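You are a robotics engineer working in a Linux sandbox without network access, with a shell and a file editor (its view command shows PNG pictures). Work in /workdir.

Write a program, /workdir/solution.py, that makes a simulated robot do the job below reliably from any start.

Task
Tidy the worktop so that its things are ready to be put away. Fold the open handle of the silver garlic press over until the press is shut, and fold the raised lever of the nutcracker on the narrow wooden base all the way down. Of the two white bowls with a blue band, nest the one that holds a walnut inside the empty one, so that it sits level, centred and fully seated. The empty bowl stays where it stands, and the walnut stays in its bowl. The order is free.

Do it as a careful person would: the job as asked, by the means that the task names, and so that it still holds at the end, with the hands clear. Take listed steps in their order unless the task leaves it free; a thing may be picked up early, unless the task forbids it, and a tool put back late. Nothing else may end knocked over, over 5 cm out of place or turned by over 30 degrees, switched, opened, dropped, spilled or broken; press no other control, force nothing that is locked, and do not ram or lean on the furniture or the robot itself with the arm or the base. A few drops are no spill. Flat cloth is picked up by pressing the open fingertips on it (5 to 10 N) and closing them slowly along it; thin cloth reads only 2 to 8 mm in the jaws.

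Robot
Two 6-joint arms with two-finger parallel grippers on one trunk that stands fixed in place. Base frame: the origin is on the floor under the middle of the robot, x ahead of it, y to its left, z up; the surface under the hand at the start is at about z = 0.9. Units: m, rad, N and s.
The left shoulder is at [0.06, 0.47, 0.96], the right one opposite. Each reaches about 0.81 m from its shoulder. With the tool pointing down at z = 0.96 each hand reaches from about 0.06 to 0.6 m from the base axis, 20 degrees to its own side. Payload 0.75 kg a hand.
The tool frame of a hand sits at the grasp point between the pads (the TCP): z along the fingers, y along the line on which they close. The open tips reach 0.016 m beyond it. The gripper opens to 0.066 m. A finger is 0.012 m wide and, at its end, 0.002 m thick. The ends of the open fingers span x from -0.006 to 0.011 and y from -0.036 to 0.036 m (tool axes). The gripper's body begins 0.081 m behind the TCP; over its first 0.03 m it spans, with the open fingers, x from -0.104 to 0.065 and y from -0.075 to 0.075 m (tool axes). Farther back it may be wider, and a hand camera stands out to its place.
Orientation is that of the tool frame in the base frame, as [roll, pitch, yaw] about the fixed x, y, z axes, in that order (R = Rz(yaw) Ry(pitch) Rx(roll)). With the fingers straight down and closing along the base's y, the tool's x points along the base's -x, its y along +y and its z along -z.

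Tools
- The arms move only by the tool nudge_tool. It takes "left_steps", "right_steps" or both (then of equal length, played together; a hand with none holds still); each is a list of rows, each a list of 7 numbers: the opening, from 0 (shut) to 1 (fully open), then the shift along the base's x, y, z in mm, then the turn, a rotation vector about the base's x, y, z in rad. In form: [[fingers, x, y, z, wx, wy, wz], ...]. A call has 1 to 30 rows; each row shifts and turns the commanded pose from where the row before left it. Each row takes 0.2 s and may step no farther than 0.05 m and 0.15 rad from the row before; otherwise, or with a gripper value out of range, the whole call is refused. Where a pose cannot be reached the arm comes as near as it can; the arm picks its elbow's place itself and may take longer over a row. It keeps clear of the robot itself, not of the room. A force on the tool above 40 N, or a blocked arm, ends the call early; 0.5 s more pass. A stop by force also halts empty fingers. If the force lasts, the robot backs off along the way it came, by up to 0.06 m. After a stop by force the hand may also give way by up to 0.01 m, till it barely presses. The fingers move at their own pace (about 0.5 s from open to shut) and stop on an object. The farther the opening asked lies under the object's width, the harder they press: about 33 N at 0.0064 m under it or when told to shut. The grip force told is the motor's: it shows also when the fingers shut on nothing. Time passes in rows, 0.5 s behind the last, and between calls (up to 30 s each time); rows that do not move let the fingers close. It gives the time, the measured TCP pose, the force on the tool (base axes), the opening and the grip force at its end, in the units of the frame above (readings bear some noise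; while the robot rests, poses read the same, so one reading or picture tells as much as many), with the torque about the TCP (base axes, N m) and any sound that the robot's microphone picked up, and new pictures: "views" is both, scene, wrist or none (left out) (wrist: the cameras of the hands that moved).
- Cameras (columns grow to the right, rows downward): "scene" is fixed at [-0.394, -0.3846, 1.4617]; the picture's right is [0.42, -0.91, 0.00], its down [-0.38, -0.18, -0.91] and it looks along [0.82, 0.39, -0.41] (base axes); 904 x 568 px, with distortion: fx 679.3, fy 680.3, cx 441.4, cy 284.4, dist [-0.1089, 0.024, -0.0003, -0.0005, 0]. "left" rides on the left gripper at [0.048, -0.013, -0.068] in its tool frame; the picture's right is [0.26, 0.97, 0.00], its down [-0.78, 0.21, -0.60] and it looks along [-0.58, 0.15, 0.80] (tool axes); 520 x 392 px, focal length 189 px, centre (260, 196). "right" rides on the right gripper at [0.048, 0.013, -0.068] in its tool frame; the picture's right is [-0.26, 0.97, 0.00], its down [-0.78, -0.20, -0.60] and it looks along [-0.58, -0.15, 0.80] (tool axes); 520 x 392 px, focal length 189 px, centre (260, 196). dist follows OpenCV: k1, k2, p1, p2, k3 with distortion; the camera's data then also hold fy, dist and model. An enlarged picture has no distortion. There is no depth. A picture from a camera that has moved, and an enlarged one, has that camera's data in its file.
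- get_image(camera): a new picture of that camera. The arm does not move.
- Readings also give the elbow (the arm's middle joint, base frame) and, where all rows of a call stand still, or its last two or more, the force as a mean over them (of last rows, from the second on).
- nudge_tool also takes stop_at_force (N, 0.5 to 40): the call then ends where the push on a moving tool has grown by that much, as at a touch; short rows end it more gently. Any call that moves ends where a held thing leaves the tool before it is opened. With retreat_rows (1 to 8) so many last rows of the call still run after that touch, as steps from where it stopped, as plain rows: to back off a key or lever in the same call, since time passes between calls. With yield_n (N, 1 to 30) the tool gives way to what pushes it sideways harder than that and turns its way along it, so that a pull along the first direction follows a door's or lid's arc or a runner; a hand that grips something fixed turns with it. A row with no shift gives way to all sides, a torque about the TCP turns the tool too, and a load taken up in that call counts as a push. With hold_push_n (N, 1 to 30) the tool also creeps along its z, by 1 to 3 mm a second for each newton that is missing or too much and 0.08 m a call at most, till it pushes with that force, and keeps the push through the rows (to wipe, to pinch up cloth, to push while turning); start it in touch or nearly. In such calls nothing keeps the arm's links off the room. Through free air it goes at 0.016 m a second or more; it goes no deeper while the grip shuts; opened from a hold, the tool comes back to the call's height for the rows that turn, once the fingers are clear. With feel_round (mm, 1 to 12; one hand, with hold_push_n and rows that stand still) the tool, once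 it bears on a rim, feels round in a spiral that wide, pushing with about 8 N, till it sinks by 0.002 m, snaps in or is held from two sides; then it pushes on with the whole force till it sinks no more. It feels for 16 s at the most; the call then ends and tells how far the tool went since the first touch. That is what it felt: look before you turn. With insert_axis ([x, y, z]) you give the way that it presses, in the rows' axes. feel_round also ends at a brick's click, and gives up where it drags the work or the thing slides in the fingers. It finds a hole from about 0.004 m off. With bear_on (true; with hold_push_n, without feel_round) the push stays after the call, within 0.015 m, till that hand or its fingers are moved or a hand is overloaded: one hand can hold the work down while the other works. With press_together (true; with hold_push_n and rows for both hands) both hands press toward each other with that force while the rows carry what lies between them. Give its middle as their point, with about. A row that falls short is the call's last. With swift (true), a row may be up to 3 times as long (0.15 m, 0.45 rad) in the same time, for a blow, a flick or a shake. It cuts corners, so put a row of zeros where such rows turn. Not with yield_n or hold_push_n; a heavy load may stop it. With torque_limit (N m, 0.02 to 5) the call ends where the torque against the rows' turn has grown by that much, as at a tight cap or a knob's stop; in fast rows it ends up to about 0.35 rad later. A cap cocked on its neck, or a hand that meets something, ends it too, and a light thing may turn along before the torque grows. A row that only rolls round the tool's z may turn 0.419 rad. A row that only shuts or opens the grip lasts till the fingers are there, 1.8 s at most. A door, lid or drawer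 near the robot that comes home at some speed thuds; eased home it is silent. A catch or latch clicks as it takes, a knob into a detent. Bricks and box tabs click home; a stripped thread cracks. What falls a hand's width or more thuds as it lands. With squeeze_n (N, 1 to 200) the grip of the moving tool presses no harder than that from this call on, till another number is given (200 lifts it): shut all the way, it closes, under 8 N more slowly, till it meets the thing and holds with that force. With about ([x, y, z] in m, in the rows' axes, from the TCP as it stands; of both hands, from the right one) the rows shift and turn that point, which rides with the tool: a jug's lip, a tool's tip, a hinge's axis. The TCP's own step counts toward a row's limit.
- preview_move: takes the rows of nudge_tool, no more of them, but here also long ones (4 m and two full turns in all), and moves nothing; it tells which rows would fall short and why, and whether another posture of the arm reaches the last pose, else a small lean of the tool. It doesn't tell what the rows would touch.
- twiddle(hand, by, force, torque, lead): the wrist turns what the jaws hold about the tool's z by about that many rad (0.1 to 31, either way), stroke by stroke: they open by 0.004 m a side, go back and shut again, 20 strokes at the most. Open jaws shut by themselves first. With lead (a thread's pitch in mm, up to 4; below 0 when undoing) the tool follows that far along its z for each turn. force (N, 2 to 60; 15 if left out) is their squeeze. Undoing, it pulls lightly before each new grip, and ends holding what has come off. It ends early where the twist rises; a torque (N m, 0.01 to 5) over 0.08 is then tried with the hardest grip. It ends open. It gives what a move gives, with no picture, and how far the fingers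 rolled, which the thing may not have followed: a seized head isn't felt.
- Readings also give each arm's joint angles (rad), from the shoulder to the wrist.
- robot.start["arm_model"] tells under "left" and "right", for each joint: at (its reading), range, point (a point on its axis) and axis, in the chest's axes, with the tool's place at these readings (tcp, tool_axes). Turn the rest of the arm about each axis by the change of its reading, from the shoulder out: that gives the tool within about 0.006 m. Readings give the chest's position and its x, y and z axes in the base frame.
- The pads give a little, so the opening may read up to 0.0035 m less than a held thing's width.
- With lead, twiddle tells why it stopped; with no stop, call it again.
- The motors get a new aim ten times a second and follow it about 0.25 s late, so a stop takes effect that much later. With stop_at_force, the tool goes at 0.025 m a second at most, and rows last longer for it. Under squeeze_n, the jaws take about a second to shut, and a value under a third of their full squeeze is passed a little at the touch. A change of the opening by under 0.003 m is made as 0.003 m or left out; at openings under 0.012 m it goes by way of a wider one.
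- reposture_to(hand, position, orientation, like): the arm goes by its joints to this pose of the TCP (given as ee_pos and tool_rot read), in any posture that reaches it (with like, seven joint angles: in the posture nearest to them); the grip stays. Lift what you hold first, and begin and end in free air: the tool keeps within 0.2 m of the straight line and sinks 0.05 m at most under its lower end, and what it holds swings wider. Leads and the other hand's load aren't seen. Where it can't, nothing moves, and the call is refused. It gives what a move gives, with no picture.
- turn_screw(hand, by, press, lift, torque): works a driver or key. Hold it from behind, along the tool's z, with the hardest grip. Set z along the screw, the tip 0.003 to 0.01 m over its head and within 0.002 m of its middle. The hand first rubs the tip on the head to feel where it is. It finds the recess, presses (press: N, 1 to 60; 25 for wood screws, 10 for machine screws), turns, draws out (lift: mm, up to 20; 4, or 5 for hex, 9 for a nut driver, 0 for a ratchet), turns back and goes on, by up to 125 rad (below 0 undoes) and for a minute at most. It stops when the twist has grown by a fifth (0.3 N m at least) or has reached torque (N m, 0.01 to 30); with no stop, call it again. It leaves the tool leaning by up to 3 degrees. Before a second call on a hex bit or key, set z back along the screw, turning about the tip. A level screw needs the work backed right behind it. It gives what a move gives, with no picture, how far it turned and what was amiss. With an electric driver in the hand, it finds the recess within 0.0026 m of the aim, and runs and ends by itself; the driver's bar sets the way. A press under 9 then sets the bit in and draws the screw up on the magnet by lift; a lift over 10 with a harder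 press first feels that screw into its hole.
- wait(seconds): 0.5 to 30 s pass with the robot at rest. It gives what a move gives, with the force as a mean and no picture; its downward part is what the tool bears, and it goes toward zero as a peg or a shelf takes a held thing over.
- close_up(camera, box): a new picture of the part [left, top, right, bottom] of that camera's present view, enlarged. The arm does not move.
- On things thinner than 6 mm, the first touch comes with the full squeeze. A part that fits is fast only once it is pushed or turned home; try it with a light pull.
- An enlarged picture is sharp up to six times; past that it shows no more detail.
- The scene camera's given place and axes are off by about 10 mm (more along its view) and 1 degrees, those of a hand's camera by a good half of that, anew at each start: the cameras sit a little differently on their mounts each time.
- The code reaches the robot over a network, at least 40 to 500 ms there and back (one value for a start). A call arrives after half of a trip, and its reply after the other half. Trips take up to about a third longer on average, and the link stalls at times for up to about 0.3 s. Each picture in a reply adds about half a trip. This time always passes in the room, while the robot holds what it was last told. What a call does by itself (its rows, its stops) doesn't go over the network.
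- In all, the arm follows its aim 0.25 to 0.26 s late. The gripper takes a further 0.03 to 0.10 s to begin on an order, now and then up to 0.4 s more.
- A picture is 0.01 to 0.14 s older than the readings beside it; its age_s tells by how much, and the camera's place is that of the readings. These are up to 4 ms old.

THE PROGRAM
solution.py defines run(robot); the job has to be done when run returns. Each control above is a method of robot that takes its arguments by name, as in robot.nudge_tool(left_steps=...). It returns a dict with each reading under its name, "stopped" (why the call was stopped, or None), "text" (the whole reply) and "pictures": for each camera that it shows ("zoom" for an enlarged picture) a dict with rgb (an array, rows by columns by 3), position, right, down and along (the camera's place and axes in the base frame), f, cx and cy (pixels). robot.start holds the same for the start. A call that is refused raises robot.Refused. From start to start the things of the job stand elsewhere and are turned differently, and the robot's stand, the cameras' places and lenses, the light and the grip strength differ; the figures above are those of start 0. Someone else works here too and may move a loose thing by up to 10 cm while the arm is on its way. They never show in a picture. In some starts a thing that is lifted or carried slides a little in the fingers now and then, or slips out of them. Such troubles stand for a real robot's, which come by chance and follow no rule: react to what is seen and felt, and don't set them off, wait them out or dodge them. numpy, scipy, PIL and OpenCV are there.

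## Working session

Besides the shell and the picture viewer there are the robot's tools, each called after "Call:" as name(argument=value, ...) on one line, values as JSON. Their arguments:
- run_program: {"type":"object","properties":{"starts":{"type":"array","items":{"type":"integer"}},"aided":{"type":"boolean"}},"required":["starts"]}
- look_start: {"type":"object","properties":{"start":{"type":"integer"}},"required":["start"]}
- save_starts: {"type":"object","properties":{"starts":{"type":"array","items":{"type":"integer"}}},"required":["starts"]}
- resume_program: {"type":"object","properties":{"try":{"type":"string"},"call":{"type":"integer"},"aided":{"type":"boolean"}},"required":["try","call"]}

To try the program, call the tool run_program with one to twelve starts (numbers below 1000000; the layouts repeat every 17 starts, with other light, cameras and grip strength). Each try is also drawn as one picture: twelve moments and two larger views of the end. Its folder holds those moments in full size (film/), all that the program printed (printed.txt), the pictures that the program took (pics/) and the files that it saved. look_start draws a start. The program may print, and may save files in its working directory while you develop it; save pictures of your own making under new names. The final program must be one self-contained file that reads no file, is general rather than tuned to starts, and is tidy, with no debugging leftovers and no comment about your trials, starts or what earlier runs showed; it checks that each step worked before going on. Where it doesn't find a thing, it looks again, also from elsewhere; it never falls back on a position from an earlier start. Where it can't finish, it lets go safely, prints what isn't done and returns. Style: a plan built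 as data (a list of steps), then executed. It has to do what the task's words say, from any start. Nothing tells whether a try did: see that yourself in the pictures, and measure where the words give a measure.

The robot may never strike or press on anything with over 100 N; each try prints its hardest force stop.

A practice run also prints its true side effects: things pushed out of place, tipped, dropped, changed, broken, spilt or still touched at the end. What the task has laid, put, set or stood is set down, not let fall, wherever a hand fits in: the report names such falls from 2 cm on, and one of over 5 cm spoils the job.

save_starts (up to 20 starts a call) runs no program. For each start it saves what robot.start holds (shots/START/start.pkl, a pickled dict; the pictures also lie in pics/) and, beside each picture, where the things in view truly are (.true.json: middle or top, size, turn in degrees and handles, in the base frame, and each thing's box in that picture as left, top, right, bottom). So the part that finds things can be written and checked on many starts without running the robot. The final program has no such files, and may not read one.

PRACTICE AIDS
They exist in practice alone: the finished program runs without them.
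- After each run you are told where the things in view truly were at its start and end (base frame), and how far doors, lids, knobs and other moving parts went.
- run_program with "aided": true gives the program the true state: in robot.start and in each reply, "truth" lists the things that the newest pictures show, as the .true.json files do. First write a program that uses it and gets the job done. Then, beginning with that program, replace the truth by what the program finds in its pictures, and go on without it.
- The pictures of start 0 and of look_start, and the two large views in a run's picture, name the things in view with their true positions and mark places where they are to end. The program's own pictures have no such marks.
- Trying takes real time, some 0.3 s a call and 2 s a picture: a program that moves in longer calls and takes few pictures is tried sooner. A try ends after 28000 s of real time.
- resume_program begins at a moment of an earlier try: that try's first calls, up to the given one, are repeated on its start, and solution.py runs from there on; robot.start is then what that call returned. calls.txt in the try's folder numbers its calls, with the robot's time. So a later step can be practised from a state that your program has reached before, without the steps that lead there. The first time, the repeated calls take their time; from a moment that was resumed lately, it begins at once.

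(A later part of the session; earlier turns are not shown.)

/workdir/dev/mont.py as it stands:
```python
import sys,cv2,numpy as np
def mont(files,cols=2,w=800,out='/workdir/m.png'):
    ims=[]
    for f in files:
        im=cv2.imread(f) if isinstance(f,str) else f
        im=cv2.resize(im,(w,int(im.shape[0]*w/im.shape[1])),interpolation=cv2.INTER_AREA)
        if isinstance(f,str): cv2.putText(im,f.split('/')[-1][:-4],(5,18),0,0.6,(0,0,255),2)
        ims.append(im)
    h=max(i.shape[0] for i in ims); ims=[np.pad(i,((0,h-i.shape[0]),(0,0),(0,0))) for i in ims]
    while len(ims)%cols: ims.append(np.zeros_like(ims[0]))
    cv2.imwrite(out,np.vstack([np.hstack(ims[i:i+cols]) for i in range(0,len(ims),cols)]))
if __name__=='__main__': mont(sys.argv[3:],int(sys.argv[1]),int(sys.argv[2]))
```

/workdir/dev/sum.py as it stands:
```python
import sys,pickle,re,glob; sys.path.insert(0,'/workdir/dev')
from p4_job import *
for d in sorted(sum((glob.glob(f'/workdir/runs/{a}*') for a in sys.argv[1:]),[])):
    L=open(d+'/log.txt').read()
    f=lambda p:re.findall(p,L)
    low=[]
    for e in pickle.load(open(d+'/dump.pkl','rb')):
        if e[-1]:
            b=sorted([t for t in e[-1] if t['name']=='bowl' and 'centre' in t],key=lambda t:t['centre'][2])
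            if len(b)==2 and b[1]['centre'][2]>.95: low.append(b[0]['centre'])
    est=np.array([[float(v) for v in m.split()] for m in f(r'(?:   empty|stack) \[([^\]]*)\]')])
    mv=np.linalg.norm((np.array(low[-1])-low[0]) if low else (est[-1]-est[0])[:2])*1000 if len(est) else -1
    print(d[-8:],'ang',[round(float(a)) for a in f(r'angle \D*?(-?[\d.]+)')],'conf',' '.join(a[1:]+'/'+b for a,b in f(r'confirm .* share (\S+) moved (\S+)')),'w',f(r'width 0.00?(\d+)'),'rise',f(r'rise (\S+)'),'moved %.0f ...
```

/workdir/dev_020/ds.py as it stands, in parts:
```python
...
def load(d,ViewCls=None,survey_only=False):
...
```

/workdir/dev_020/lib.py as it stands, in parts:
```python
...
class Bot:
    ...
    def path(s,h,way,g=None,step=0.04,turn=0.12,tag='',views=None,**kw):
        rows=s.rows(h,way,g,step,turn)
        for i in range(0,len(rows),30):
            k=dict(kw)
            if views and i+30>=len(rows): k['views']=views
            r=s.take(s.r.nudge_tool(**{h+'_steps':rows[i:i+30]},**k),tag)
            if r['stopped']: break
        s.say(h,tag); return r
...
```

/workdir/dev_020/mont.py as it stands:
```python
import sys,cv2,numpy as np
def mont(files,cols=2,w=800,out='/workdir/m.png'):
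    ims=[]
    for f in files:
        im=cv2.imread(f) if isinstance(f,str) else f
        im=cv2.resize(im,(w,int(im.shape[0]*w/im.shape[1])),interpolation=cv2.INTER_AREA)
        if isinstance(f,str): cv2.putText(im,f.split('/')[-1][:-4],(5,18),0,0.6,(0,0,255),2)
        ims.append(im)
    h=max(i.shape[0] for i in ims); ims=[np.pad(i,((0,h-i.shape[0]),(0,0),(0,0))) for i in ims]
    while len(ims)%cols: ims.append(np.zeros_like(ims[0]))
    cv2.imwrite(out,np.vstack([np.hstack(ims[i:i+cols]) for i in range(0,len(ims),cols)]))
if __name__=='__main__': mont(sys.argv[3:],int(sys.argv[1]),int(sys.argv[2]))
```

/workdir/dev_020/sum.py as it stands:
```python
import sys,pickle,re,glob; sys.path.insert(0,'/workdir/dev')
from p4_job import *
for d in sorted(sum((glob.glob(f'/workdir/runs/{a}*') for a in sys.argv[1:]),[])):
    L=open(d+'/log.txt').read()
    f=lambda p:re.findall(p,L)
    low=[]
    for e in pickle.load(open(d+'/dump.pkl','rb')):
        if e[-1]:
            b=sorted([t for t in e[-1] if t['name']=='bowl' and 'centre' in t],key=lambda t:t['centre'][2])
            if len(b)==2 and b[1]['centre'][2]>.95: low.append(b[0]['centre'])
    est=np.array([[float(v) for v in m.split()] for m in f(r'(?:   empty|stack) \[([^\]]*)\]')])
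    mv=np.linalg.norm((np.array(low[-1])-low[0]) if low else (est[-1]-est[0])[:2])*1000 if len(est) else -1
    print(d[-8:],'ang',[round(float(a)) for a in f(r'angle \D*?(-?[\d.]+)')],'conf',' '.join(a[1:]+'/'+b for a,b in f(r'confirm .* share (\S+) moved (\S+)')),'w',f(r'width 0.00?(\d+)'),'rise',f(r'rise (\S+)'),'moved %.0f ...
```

Call:
run_program(starts=[137,149,151,138,148,140], aided=true)

```text
start 137: the program ran to its end; ended at 394 s after 205 calls; force stops 0; side effects: none; picture: runs/021_start137/film.png
truly, at the start (base frame, m): garlic press handle middle [0.49, -0.012, 0.966], turned to 150.0 degrees (shut 0.0, open 150.0); nutcracker lever middle [0.708, -0.316, 1.105], turned to -79.9 degrees (shut -80.0, open 7.0); bowl middle [0.427, -0.251, 0.935], turned -90.0 degrees; walnut middle [0.426, -0.262, 0.918], turned -91.0 degrees; coffee mill crank middle [0.71, -0.502, 1.103], turned to 0.0 degrees (shut 0.0, open 360.0); lever nutcracker middle [0.63, -0.316, 0.936], turned -90.0 degrees
truly, at the end (base frame, m): garlic press handle middle [0.491, 0.12, 0.931], turned to -0.0 degrees (shut 0.0, open 150.0); nutcracker lever middle [0.589, -0.316, 0.945], turned to 7.0 degrees (shut -80.0, open 7.0); bowl middle [0.668, -0.142, 0.954], turned -94.0 degrees; coffee mill crank middle [0.71, -0.502, 1.103], turned to 0.0 degrees (shut 0.0, open 360.0); lever nutcracker middle [0.63, -0.316, 0.936], turned -90.0 degrees
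truly, parts that move: garlic press handle turns from 0 (shut) to 150 (open) degrees: 150 at the start, -0 to 150 on the way, -0 at the end; nutcracker lever turns from -80 (shut) to 7 (open) degrees: -79.9 at the start, -79.9 to 7 on the way, 7 at the end; coffee mill crank turns from 0 (shut) to 360 (open) degrees: 0 at the start, 0 to 0 on the way, 0 at the end; top linen drawer slides from 0 (shut) to 400 (open) mm: 0 at the start, 0 to 0 on the way, 0 at the end; coffee mill drawer slides from 0 (shut) to 75 (open) mm: 0 at the start, 0 to 0 on the way, 0 at the end; pepper mill top turns from 0 (shut) to 360 (open) degrees: -0 at the start, -0 to -0 on the way, -0 at the end; salt mill top turns from 0 (shut) to 360 (open) degrees: -0 at the start, -0 to -0 on the way, -0 at the end; middle linen drawer slides from 0 (shut) to 400 (open) mm: 0 at the start, 0 to 0 on the way, 0 at the end

start 149: the program ran to its end; ended at 469 s after 239 calls; force stops 0; side effects: mixing bowl tipped; picture: runs/021_start149/film.png
truly, at the start (base frame, m): garlic press handle middle [0.39, 0.075, 0.966], turned to 150.0 degrees (shut 0.0, open 150.0); nutcracker lever middle [0.608, -0.229, 1.105], turned to -79.9 degrees (shut -80.0, open 7.0); bowl middle [0.327, -0.164, 0.935], turned -90.0 degrees; coffee mill crank middle [0.61, -0.402, 1.103], turned to 0.0 degrees (shut 0.0, open 360.0); garlic press middle [0.39, 0.22, 0.914], turned -90.0 degrees; sponge middle [0.43, -0.73, 0.916]; walnut middle [0.326, -0.175, 0.918], turned -91.0 degrees; kitchen scale tare button middle [0.564, -0.645, 0.919], slid to -0.0 (shut 0.0, open 0.002); lever nutcracker middle [0.53, -0.229, 0.936], turned -90.0 degrees; orange half middle [0.615, 0.663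, 0.931], turned -50.0 degrees; coffee mill middle [0.68, -0.39, 0.99], turned -80.0 degrees; coffee mill drawer middle [0.67, -0.392, 0.929], slid to 0.0 (shut 0.0, open 0.075); kitchen scale middle [0.65, -0.59, 0.909], turned -90.0 degrees
truly, at the end (base frame, m): garlic press handle middle [0.389, 0.206, 0.931], turned to -0.0 degrees (shut 0.0, open 150.0); nutcracker lever middle [0.489, -0.229, 0.945], turned to 7.0 degrees (shut -80.0, open 7.0); bowl middle [0.424, -0.034, 0.95], turned -46.0 degrees; coffee mill crank middle [0.61, -0.402, 1.103], turned to 0.0 degrees (shut 0.0, open 360.0); sponge middle [0.43, -0.73, 0.916]; kitchen scale tare button middle [0.564, -0.645, 0.919], slid to -0.0 (shut 0.0, open 0.002); garlic press middle [0.388, 0.22, 0.914], turned -87.0 degrees; lever nutcracker middle [0.53, -0.229, 0.936], turned -90.0 degrees; kitchen scale middle [0.65, -0.59, 0.909], turned -90.0 degrees; coffee mill middle [0.68, -0.39, 0.99], turned -80.0 degrees; washing-up liquid bottle flip cap middle [0.629, -0.79, 1.107], turned to -0.0 degrees (shut 0.0, open 140.0); coffee mill drawer middle [0.67, -0.392, 0.929], slid to 0.0 (shut 0.0, open 0.075)
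truly, parts that move: garlic press handle turns from 0 (shut) to 150 (open) degrees: 150 at the start, -0 to 150 on the way, -0 at the end; nutcracker lever turns from -80 (shut) to 7 (open) degrees: -79.9 at the start, -79.9 to 7 on the way, 7 at the end; coffee mill crank turns from 0 (shut) to 360 (open) degrees: 0 at the start, 0 to 0 on the way, 0 at the end; kitchen scale tare button slides from 0 (shut) to 2 (open) mm: -0 at the start, -0 to -0 on the way, -0 at the end; coffee mill drawer slides from 0 (shut) to 75 (open) mm: 0 at the start, 0 to 0 on the way, 0 at the end; pepper mill top turns from 0 (shut) to 360 (open) degrees: -0 at the start, -0 to -0 on the way, -0 at the end; washing-up liquid bottle flip cap turns from 0 (shut) to 140 (open) degrees: -0 at the start, -0 to -0 on the way, -0 at the end
Setback in nesting the bowls: stopped in row 1 (right hand): the held thing left the tool; the commanded pose is now the measured one
Setback in nesting the bowls: the bowl with the walnut is not where it was
Setback in nesting the bowls: the bowl with the walnut is not to be seen
Setback in nesting the bowls: the bowl with the walnut is not to be seen
Setback in nesting the bowls: the worktop has been searched from all sides
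Setback in seeing the walnut in its bowl: the worktop has been searched from all sides
Setback in nesting the bowls: the worktop has been searched from all sides
Setback in seeing the walnut in its bowl: the worktop has been searched from all sides
Not done: nesting the bowls
Not done: seeing the walnut in its bowl

start 151: the program ran to its end; ended at 352 s after 209 calls; force stops 0; side effects: none; picture: runs/021_start151/film.png
truly, at the start (base frame, m): garlic press handle middle [0.44, 0.084, 0.966], turned to 150.0 degrees (shut 0.0, open 150.0); nutcracker lever middle [0.658, -0.22, 1.105], turned to -79.9 degrees (shut -80.0, open 7.0); bowl middle [0.377, -0.155, 0.935], turned -90.0 degrees; coffee mill crank middle [0.66, -0.402, 1.103], turned to 0.0 degrees (shut 0.0, open 360.0); garlic press middle [0.44, 0.229, 0.914], turned -90.0 degrees; walnut middle [0.376, -0.166, 0.918], turned -91.0 degrees
truly, at the end (base frame, m): garlic press handle middle [0.439, 0.215, 0.931], turned to -0.0 degrees (shut 0.0, open 150.0); nutcracker lever middle [0.539, -0.22, 0.945], turned to 7.0 degrees (shut -80.0, open 7.0); bowl middle [0.567, 0.03, 0.953], turned -99.0 degrees; coffee mill crank middle [0.66, -0.402, 1.103], turned to 0.0 degrees (shut 0.0, open 360.0); garlic press middle [0.438, 0.229, 0.914], turned -87.0 degrees; sponge middle [0.48, -0.73, 0.916]
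truly, parts that move: garlic press handle turns from 0 (shut) to 150 (open) degrees: 150 at the start, -0 to 150 on the way, -0 at the end; nutcracker lever turns from -80 (shut) to 7 (open) degrees: -79.9 at the start, -79.9 to 7 on the way, 7 at the end; coffee mill crank turns from 0 (shut) to 360 (open) degrees: 0 at the start, 0 to 0 on the way, 0 at the end; top linen drawer slides from 0 (shut) to 400 (open) mm: 0 at the start, 0 to 0 on the way, 0 at the end; coffee mill drawer slides from 0 (shut) to 75 (open) mm: 0 at the start, 0 to 0 on the way, 0 at the end; pepper mill top turns from 0 (shut) to 360 (open) degrees: -0 at the start, -0 to -0 on the way, -0 at the end; salt mill top turns from 0 (shut) to 360 (open) degrees: -0 at the start, -0 to -0 on the way, -0 at the end

start 138: the program ran to its end; ended at 403 s after 200 calls; force stops 0; side effects: none; picture: runs/021_start138/film.png
truly, at the start (base frame, m): garlic press handle middle [0.44, 0.047, 0.966], turned to 150.0 degrees (shut 0.0, open 150.0); nutcracker lever middle [0.658, -0.257, 1.105], turned to -79.9 degrees (shut -80.0, open 7.0); bowl middle [0.377, -0.192, 0.935], turned -90.0 degrees; coffee mill crank middle [0.66, -0.452, 1.103], turned to 0.0 degrees (shut 0.0, open 360.0); walnut middle [0.376, -0.203, 0.918], turned -91.0 degrees; garlic press middle [0.44, 0.192, 0.914], turned -90.0 degrees; sponge middle [0.48, -0.78, 0.916]; lever nutcracker middle [0.58, -0.257, 0.936], turned -90.0 degrees
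truly, at the end (base frame, m): garlic press handle middle [0.439, 0.178, 0.931], turned to -0.0 degrees (shut 0.0, open 150.0); nutcracker lever middle [0.539, -0.257, 0.945], turned to 7.0 degrees (shut -80.0, open 7.0); bowl middle [0.657, -0.042, 0.953], turned -106.0 degrees; coffee mill crank middle [0.66, -0.452, 1.103], turned to 0.0 degrees (shut 0.0, open 360.0); garlic press middle [0.438, 0.192, 0.914], turned -86.0 degrees; lever nutcracker middle [0.58, -0.257, 0.936], turned -90.0 degrees; sponge middle [0.48, -0.78, 0.916]; kitchen scale tare button middle [0.614, -0.695, 0.919], slid to -0.0 (shut 0.0, open 0.002)
truly, parts that move: garlic press handle turns from 0 (shut) to 150 (open) degrees: 150 at the start, -0 to 150 on the way, -0 at the end; nutcracker lever turns from -80 (shut) to 7 (open) degrees: -79.9 at the start, -79.9 to 7 on the way, 7 at the end; coffee mill crank turns from 0 (shut) to 360 (open) degrees: 0 at the start, 0 to 0 on the way, 0 at the end; top linen drawer slides from 0 (shut) to 400 (open) mm: 0 at the start, 0 to 0 on the way, 0 at the end; coffee mill drawer slides from 0 (shut) to 75 (open) mm: 0 at the start, 0 to 0 on the way, 0 at the end; kitchen scale tare button slides from 0 (shut) to 2 (open) mm: -0 at the start, -0 to -0 on the way, -0 at the end; pepper mill top turns from 0 (shut) to 360 (open) degrees: -0 at the start, -0 to -0 on the way, -0 at the end; citrus press lever turns from -75 (shut) to 8 (open) degrees: -74.9 at the start, -74.9 to -74.9 on the way, -74.9 at the end

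start 148: the program ran to its end; ended at 410 s after 249 calls; force stops 0; side effects: none; picture: runs/021_start148/film.png
truly, at the start (base frame, m): garlic press handle middle [0.39, 0.086, 0.966], turned to 150.0 degrees (shut 0.0, open 150.0); nutcracker lever middle [0.608, -0.218, 1.105], turned to -79.9 degrees (shut -80.0, open 7.0); bowl middle [0.327, -0.153, 0.935], turned -90.0 degrees; coffee mill crank middle [0.61, -0.402, 1.103], turned to 0.0 degrees (shut 0.0, open 360.0); garlic press middle [0.39, 0.231, 0.914], turned -90.0 degrees; sponge middle [0.43, -0.73, 0.916]; walnut middle [0.326, -0.164, 0.918], turned -91.0 degrees; kitchen scale tare button middle [0.564, -0.645, 0.919], slid to -0.0 (shut 0.0, open 0.002); lever nutcracker middle [0.53, -0.218, 0.936], turned -90.0 degrees; coffee mill middle [0.68, -0.39, 0.99], turned -80.0 degrees; coffee mill drawer middle [0.67, -0.392, 0.929], slid to 0.0 (shut 0.0, open 0.075); orange half middle [0.615, 0.674, 0.931], turned -50.0 degrees; kitchen scale middle [0.65, -0.59, 0.909], turned -90.0 degrees
truly, at the end (base frame, m): garlic press handle middle [0.389, 0.217, 0.931], turned to -0.0 degrees (shut 0.0, open 150.0); nutcracker lever middle [0.489, -0.218, 0.945], turned to 7.0 degrees (shut -80.0, open 7.0); bowl middle [0.573, 0.135, 0.953], turned -78.0 degrees; coffee mill crank middle [0.61, -0.402, 1.103], turned to 0.0 degrees (shut 0.0, open 360.0); garlic press middle [0.388, 0.231, 0.914], turned -87.0 degrees; sponge middle [0.43, -0.73, 0.916]; kitchen scale tare button middle [0.564, -0.645, 0.919], slid to -0.0 (shut 0.0, open 0.002); lever nutcracker middle [0.53, -0.218, 0.936], turned -90.0 degrees; coffee mill middle [0.68, -0.39, 0.99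], turned -80.0 degrees; coffee mill drawer middle [0.67, -0.392, 0.929], slid to 0.0 (shut 0.0, open 0.075); kitchen scale middle [0.65, -0.59, 0.909], turned -90.0 degrees
truly, parts that move: garlic press handle turns from 0 (shut) to 150 (open) degrees: 150 at the start, -0 to 150 on the way, -0 at the end; nutcracker lever turns from -80 (shut) to 7 (open) degrees: -79.9 at the start, -79.9 to 7 on the way, 7 at the end; coffee mill crank turns from 0 (shut) to 360 (open) degrees: 0 at the start, 0 to 0 on the way, 0 at the end; kitchen scale tare button slides from 0 (shut) to 2 (open) mm: -0 at the start, -0 to -0 on the way, -0 at the end; coffee mill drawer slides from 0 (shut) to 75 (open) mm: 0 at the start, 0 to 0 on the way, 0 at the end; pepper mill top turns from 0 (shut) to 360 (open) degrees: -0 at the start, -0 to -0 on the way, -0 at the end; salt mill top turns from 0 (shut) to 360 (open) degrees: -0 at the start, -0 to -0 on the way, -0 at the end

start 140: the program ran to its end; ended at 338 s after 196 calls; force stops 0; side effects: none; picture: runs/021_start140/film.png
truly, at the start (base frame, m): garlic press handle middle [0.44, 0.027, 0.966], turned to 150.0 degrees (shut 0.0, open 150.0); nutcracker lever middle [0.658, -0.277, 1.105], turned to -79.9 degrees (shut -80.0, open 7.0); bowl middle [0.377, -0.212, 0.935], turned -90.0 degrees; bowl top [0.638, -0.104, 0.904], turned -108.0 degrees; walnut middle [0.376, -0.223, 0.918], turned -91.0 degrees; coffee mill crank middle [0.66, -0.452, 1.103], turned to 0.0 degrees (shut 0.0, open 360.0); lever nutcracker middle [0.58, -0.277, 0.936], turned -90.0 degrees; garlic press middle [0.44, 0.172, 0.914], turned -90.0 degrees; sponge middle [0.48, -0.78, 0.916]
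truly, at the end (base frame, m): garlic press handle middle [0.438, 0.158, 0.931], turned to -0.0 degrees (shut 0.0, open 150.0); nutcracker lever middle [0.539, -0.277, 0.945], turned to 7.0 degrees (shut -80.0, open 7.0); bowl middle [0.64, -0.102, 0.953], turned -105.0 degrees; coffee mill crank middle [0.66, -0.452, 1.103], turned to 0.0 degrees (shut 0.0, open 360.0); garlic press middle [0.437, 0.172, 0.914], turned -86.0 degrees; lever nutcracker middle [0.58, -0.277, 0.936], turned -90.0 degrees; sponge middle [0.48, -0.78, 0.916]
truly, parts that move: garlic press handle turns from 0 (shut) to 150 (open) degrees: 150 at the start, -0 to 150 on the way, -0 at the end; nutcracker lever turns from -80 (shut) to 7 (open) degrees: -79.9 at the start, -79.9 to 7 on the way, 7 at the end; coffee mill crank turns from 0 (shut) to 360 (open) degrees: 0 at the start, 0 to 0 on the way, 0 at the end; top linen drawer slides from 0 (shut) to 400 (open) mm: 0 at the start, 0 to 0 on the way, 0 at the end; coffee mill drawer slides from 0 (shut) to 75 (open) mm: 0 at the start, 0 to 0 on the way, 0 at the end; pepper mill top turns from 0 (shut) to 360 (open) degrees: -0 at the start, -0 to -0 on the way, -0 at the end; salt mill top turns from 0 (shut) to 360 (open) degrees: -0 at the start, -0 to -0 on the way, -0 at the end; middle linen drawer slides from 0 (shut) to 400 (open) mm: 0 at the start, 0 to 0 on the way, 0 at the end
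```

```bash
cd /workdir && python3 dev/sum.py 021; cut -c1-150 runs/021_start149/log.txt | grep -v "score" | sed -n '10,70p'; ls runs/021_start149/film
```

```text
start137 ang [81, -7, 150, 1] conf .68/0.6 .30/1.1 .66/1.8 .20/1.0 .39/0.6 .31/0.6 w ['55', '44'] rise ['27.8', '19.5', '19.2'] moved 4 nut ['0.29'] stops 0 setbacks 0
start138 ang [81, -7, 151, 1] conf .61/1.0 .36/1.6 .54/1.1 .38/1.6 .42/0.6 .34/0.8 w ['6'] rise ['18.6', '18.2'] moved 4 nut ['0.32'] stops 0 setbacks 0
start140 ang [81, -7, 150, 1] conf .64/1.3 .24/2.5 .55/1.7 .29/1.3 .44/0.9 .37/1.2 w ['46'] rise ['17.5', '18.1'] moved 3 nut ['0.37'] stops 0 setbacks 0
start148 ang [80, -7, 151, 1] conf .59/1.0 .32/1.6 .57/1.6 .45/2.4 .41/1.8 .31/1.8 w ['34', '34', '34'] rise ['24.7', '27.0', '17.8', '17.7'] moved 2 nut ['0.59'] stops 0 setbacks 0
start149 ang [81, -7, 149, 1] conf .57/1.6 .36/1.2 .59/1.2 .36/2.2 .38/0.6 .40/0.5 w ['37'] rise [] moved 4 nut ['0.0'] stops 1 setbacks 8
start151 ang [80, -7, 150, 1] conf .64/1.1 .39/0.9 .58/2.0 .33/2.4 .38/1.3 .42/0.8 w ['63', '63'] rise ['25.5', '18.2', '18.0'] moved 1 nut ['0.59'] stops 0 setbacks 0
[210s #95] confirm garlic press share 0.59 moved 1.2
[218s #101] confirm garlic press share 0.36 moved 2.2
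[288s #142] angle garlic press 1.0442038433876126
[298s #145] right [array([1.   , 0.045, 0.033, 0.047]), array([268.,  15.])]
[312s #149]    empty [0.524 0.012 0.971] 0.95 rel [-199.555 -175.506   -0.152] [ 0.097 -0.163]
[312s #150] confirm bowl with the walnut share 0.38 moved 0.6
[318s #154] confirm bowl with the walnut share 0.40 moved 0.5
[323s #157] width 0.0037
[327s #161]    empty [0.524 0.012 0.971] 0.97 rel [-200.116 -175.885   19.978] [ 0.693 -0.049]
[329s #163]    empty [0.524 0.012 0.971] 0.97 rel [-179.722 -157.942   14.349] [-1.371 -0.049]
[331s #165]    empty [0.524 0.012 0.971] 0.97 rel [-162.579 -145.554   18.548] [-0.092 -0.134]
[333s #167]    empty [0.524 0.012 0.971] 0.97 rel [-146.254 -127.733   17.907] [-0.035  0.473]
[335s #169]    empty [0.524 0.012 0.971] 0.97 rel [-125.792 -112.799   36.245] [ 0.238 -0.091]
[338s #171]    empty [0.524 0.012 0.971] 0.97 rel [-109.842  -95.804   52.214] [-0.34   0.418]
[340s #173] watch [-5.487 -2.432 -7.792] 0.93 w 0.0037
[340s #173]    empty [0.524 0.012 0.971] 0.97 rel [-95.148 -82.249  64.911] [-4.881  2.769]
[342s #175] watch [-1.963 11.967 -0.305] 0.83 w 0.0037
[342s #175]    empty [0.524 0.012 0.971] 0.97 rel [-72.806 -52.143  87.791] [ 1.446 -1.912]
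[344s #177] watch [-0.795 -0.646  0.936] 0.14 w 0.0065
[344s #177]    empty [0.53  0.008 0.971] 0.76 rel [-60.264 -44.963  91.59 ] [0.787 0.222]
[346s #178] STOPPED stopped in row 1 (right hand): the held thing left the tool; the commanded pose is now the measured one
[352s #182] SETBACK stopped in row 1 (right hand): the held thing left the tool; the commanded pose is now the measured one
[378s #191] SETBACK the bowl with the walnut is not where it was
[416s #214]    walnut [0.527 0.017 0.971] 0.0
[416s #214] SETBACK the bowl with the walnut is not to be seen
[461s #238]    walnut [0.527 0.017 0.971] 0.0
[461s #238] SETBACK the bowl with the walnut is not to be seen
[461s #238] SETBACK the worktop has been searched from all sides
[461s #238] SETBACK the worktop has been searched from all sides
[461s #238] SETBACK the worktop has been searched from all sides
[461s #238] SETBACK the worktop has been searched from all sides
[469s #239] cpu 69.641227976
00_0s.png
01_20s.png
02_62s.png
03_84s.png
04_124s.png
05_147s.png
06_189s.png
07_227s.png
08_283s.png
09_333s.png
10_416s.png
11_469s.png
```

View /workdir/runs/021_start149/film.png

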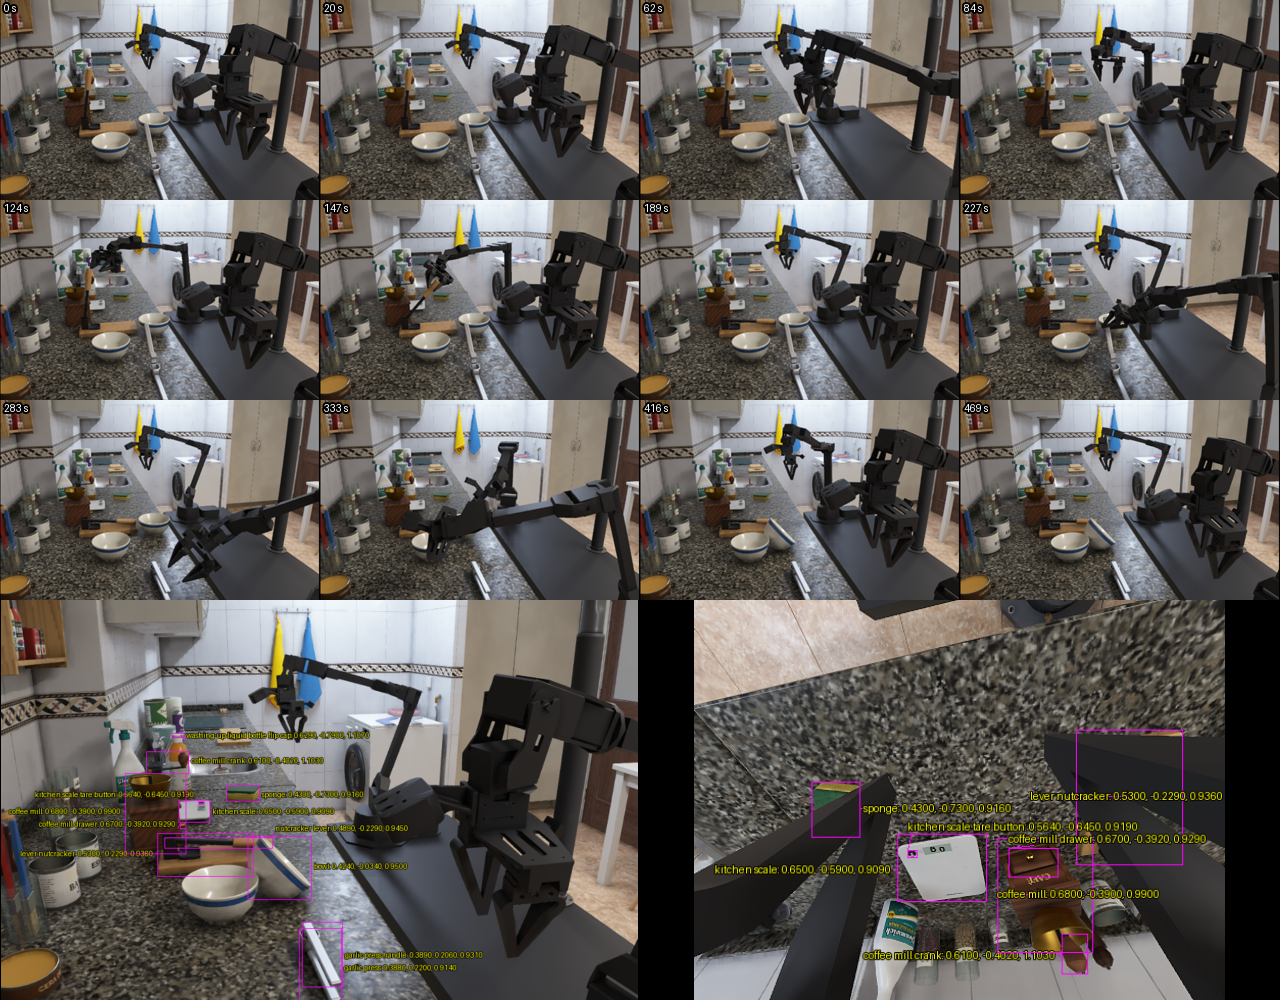

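```bash
cd /workdir && cat > dev/d11.py <<'E'
import sys,pickle; sys.path.insert(0,'/workdir/dev')
from p4_job import *
from mont import mont
np.set_printoptions(precision=3,suppress=True,linewidth=170)
d=sys.argv[1]
D=pickle.load(open(f'/workdir/runs/{d}/dump.pkl','rb')); W=[e for e in D if e[0]=='watch']
for e in W:
    print(e[3],[(t.get('centre'),t.get('tilt'),t.get('yaw')) for t in e[-1] if t['name']=='bowl'] if e[-1] else '')
a,b=int(sys.argv[2]),int(sys.argv[3])
mont([e[2].rgb[::-1,::-1,::-1].copy() for e in W[a:b]],2,780)
R=pickle.load(open(f'/workdir/runs/{d}/rec.pkl','rb'))
for n,k,r in R:
    if int(sys.argv[4])<=n<=int(sys.argv[5]):
        s='right' if 'right_steps' in k else 'left'
        print(n,r['time_s'],len(k[s+'_steps']),np.sum(k[s+'_steps'],0)[1:4].round(1),r[s+'_ee_pos'],r[s+'_grip_width'],r[s+'_grip_force'],r[s+'_contact_force'],r['stopped'],r.get('sound'))
print(R[-1][2].keys())
E
python3 dev/d11.py 021_start149 5 9 156 182
```

```text
[ 0.324 -0.164  0.991  0.012 -0.001] [([0.322, -0.165, 0.954], 1, -86.0), ([0.525, 0.013, 0.935], 0, 168.0)]
[ 0.344 -0.146  0.986 -0.024 -0.001] [([0.342, -0.148, 0.949], 3, -83.0), ([0.525, 0.013, 0.935], 0, 168.0)]
[ 0.362 -0.133  0.99  -0.002 -0.002] [([0.359, -0.135, 0.953], 2, -83.0), ([0.525, 0.013, 0.935], 0, 168.0)]
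[ 0.378 -0.116  0.989 -0.001  0.008] [([0.375, -0.117, 0.953], 1, -81.0), ([0.525, 0.013, 0.935], 0, 168.0)]
[ 0.398 -0.101  1.008  0.004 -0.002] [([0.394, -0.101, 0.962], 2, -80.0), ([0.525, 0.013, 0.935], 0, 168.0)]
[ 0.414 -0.084  1.024 -0.006  0.007] [([0.41, -0.085, 0.978], 3, -78.0), ([0.525, 0.013, 0.935], 0, 168.0)]
[ 0.434 -0.068  1.044 -0.007  0.006] [([0.43, -0.069, 0.998], 3, -77.0), ([0.525, 0.013, 0.935], 0, 168.0)]
[ 0.453 -0.052  1.06  -0.004 -0.003] [([0.456, -0.047, 1.021], 3, -75.0), ([0.525, 0.013, 0.935], 0, 168.0)]
[ 0.47  -0.037  1.063  0.014  0.004] [([0.45, -0.085, 0.962], 72, -46.0), ([0.523, 0.014, 0.938], 4, 167.0)]
156 321.6 3 [ -1.8   2.2 -10.8] [0.3035, -0.2259, 0.969] 0.0279 0.1 [-0.7, 1.1, 7.3] None None
157 322.8 1 [0. 0. 0.] [0.3038, -0.2254, 0.9689] 0.0037 21.2 [-2.2, -0.4, 6.2] None None
158 324.3 4 [ 0.7 -0.5 26.2] [0.3014, -0.2268, 0.9791] 0.0037 20.7 [1.7, 1.2, -13.8] None None
159 325.6 3 [ 3.3  0.3 10.7] [0.3053, -0.2257, 0.9903] 0.0037 20.9 [1.1, 1.2, -13.5] None None
160 326.9 3 [-4.5 -1.3 -5.4] [0.3028, -0.2251, 0.9893] 0.0037 21.0 [7.4, 12.5, -5.0] None None
162 329.4 6 [25.6 20.6 -6.9] [0.3262, -0.2078, 0.9862] 0.0037 21.1 [-5.8, -8.5, -0.8] None None
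164 331.3 4 [17.3 13.6  3.7] [0.3438, -0.1954, 0.9891] 0.0037 21.7 [-8.3, -10.3, -3.5] None None
166 333.4 5 [19.  16.7  0.2] [0.3622, -0.1779, 0.9888] 0.0037 21.0 [-8.1, -9.9, -4.0] None None
168 335.4 5 [21.1 15.1 17.8] [0.3839, -0.1629, 1.0071] 0.0037 20.7 [-7.4, -9.9, -3.5] None None
170 337.5 5 [19.5 16.  19.2] [0.4027, -0.1463, 1.0244] 0.0037 21.2 [-9.7, -12.5, -5.6] None None
172 339.6 5 [20.8 14.1 21.6] [0.4238, -0.1301, 1.0454] 0.0037 20.9 [-8.9, -12.4, -7.1] None None
174 342.1 6 [26.  19.  20.8] [0.4505, -0.1126, 1.0636] 0.0037 21.3 [-10.4, -11.5, -4.5] None None
176 344.1 4 [19.4  1.8  1.9] [0.4698, -0.1092, 1.0688] 0.0065 0.1 [-9.0, -9.1, -4.3] None None
178 345.7 5 [21.9 18.3  0. ] [0.4706, -0.1083, 1.0718] 0.0 16.8 [3.3, 2.3, 1.9] stopped in row 1 (right hand): the held thing left the tool; the commanded pose is now the measured one None
179 347.3 1 [0. 0. 0.] [0.471, -0.1085, 1.0723] 0.0279 0.1 [-0.2, -2.9, -0.2] None None
180 348.8 4 [-0.2 -5.  23. ] [0.4703, -0.11, 1.0784] 0.0279 0.1 [1.1, 1.7, -8.8] None None
181 350.3 4 [ 1.1 -3.6 19. ] [0.4722, -0.1126, 1.0976] 0.0279 0.0 [1.7, 0.6, -8.0] None None
182 352.0 5 [-0.6 -6.  25. ] [0.4729, -0.118, 1.1233] 0.0279 0.1 [0.9, 0.6, -7.9] None None
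dict_keys(['stopped', 'text', 'time_s', 'left_ee_pos', 'left_tool_rot', 'left_contact_force', 'left_wrist_torque', 'left_grip_width', 'left_grip_force', 'left_joint angles', 'left_elbow', 'right_ee_pos', 'right_tool_rot', 'right_contact_force', 'right_wrist_torque', 'right_grip_width', 'right_grip_force', 'right_joint angles', 'right_elbow', "right joints allow a turn about the tool's z of", 'chest position', 'chest axes'])
```

View /workdir/m.png

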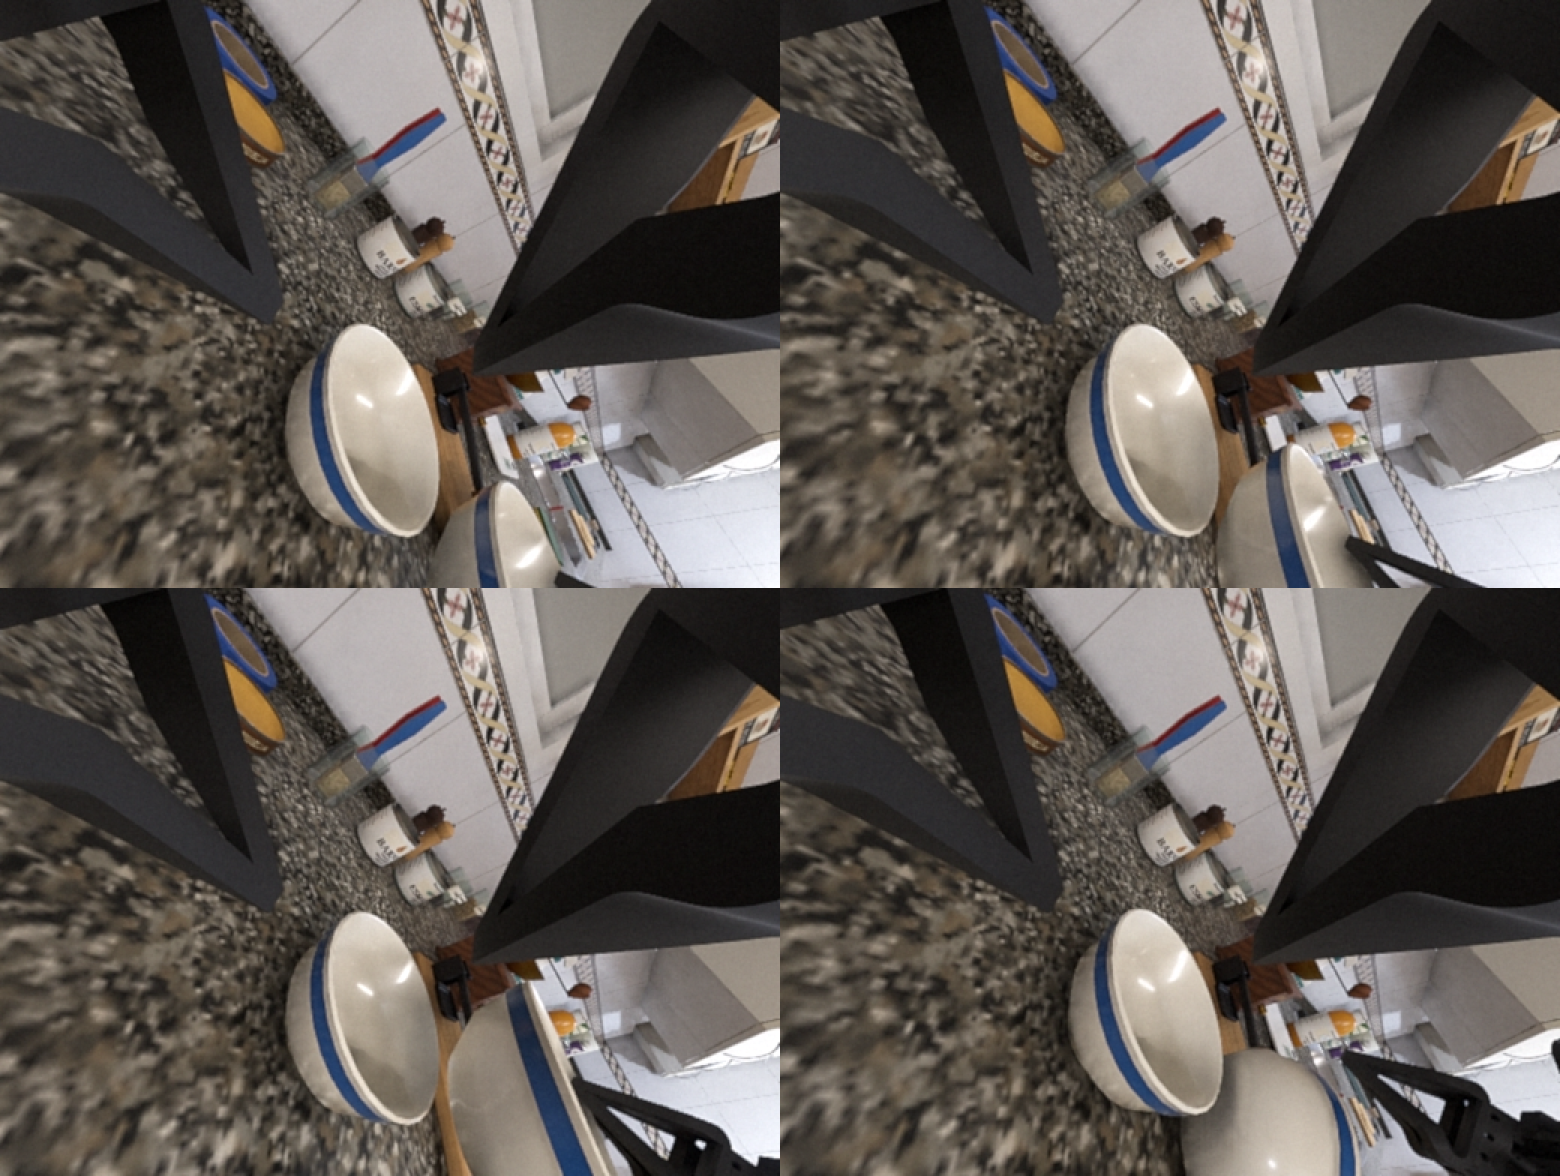

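```bash
cd /workdir && python3 - <<'E'
import pickle,sys,glob,json
sys.path.insert(0,'dev')
from p4_job import *
from mont import mont
D=pickle.load(open('runs/021_start149/dump.pkl','rb'))
L=[e for e in D if e[0]=='look' and 'bowl' in e[1]]
for e in L[1:]: print([t for t in e[-1] if t['name'] in('bowl','walnut')])
fs=sorted(glob.glob('runs/021_start149/pics/*.png'))[-27:]
mont([cv2.imread(f)[::-1,::-1].copy() for f in fs[:12]],3,520)
E
```

```text
[{'name': 'bowl', 'centre': [0.424, -0.034, 0.95], 'size': [0.14, 0.14, 0.071], 'yaw': -46.0, 'tilt': 50, 'foot_top_z': [0.852, 1.049]}, {'name': 'bowl', 'top': [0.528, 0.018, 0.904], 'size': [0.056, 0.056], 'yaw': 164.0}, {'name': 'bowl', 'centre': [0.528, 0.018, 0.935], 'size': [0.14, 0.14, 0.071], 'yaw': 164.0, 'tilt': 0, 'foot_top_z': [0.9, 0.971]}]
[{'name': 'bowl', 'centre': [0.424, -0.034, 0.95], 'size': [0.14, 0.14, 0.071], 'yaw': -46.0, 'tilt': 50, 'foot_top_z': [0.852, 1.049]}, {'name': 'bowl', 'top': [0.528, 0.018, 0.904], 'size': [0.056, 0.056], 'yaw': 164.0}, {'name': 'bowl', 'centre': [0.528, 0.018, 0.935], 'size': [0.14, 0.14, 0.071], 'yaw': 164.0, 'tilt': 0, 'foot_top_z': [0.9, 0.971]}]
[{'name': 'bowl', 'centre': [0.424, -0.034, 0.95], 'size': [0.14, 0.14, 0.071], 'yaw': -46.0, 'tilt': 50, 'foot_top_z': [0.852, 1.049]}, {'name': 'bowl', 'centre': [0.528, 0.018, 0.935], 'size': [0.14, 0.14, 0.071], 'yaw': 164.0, 'tilt': 0, 'foot_top_z': [0.9, 0.971]}]
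```

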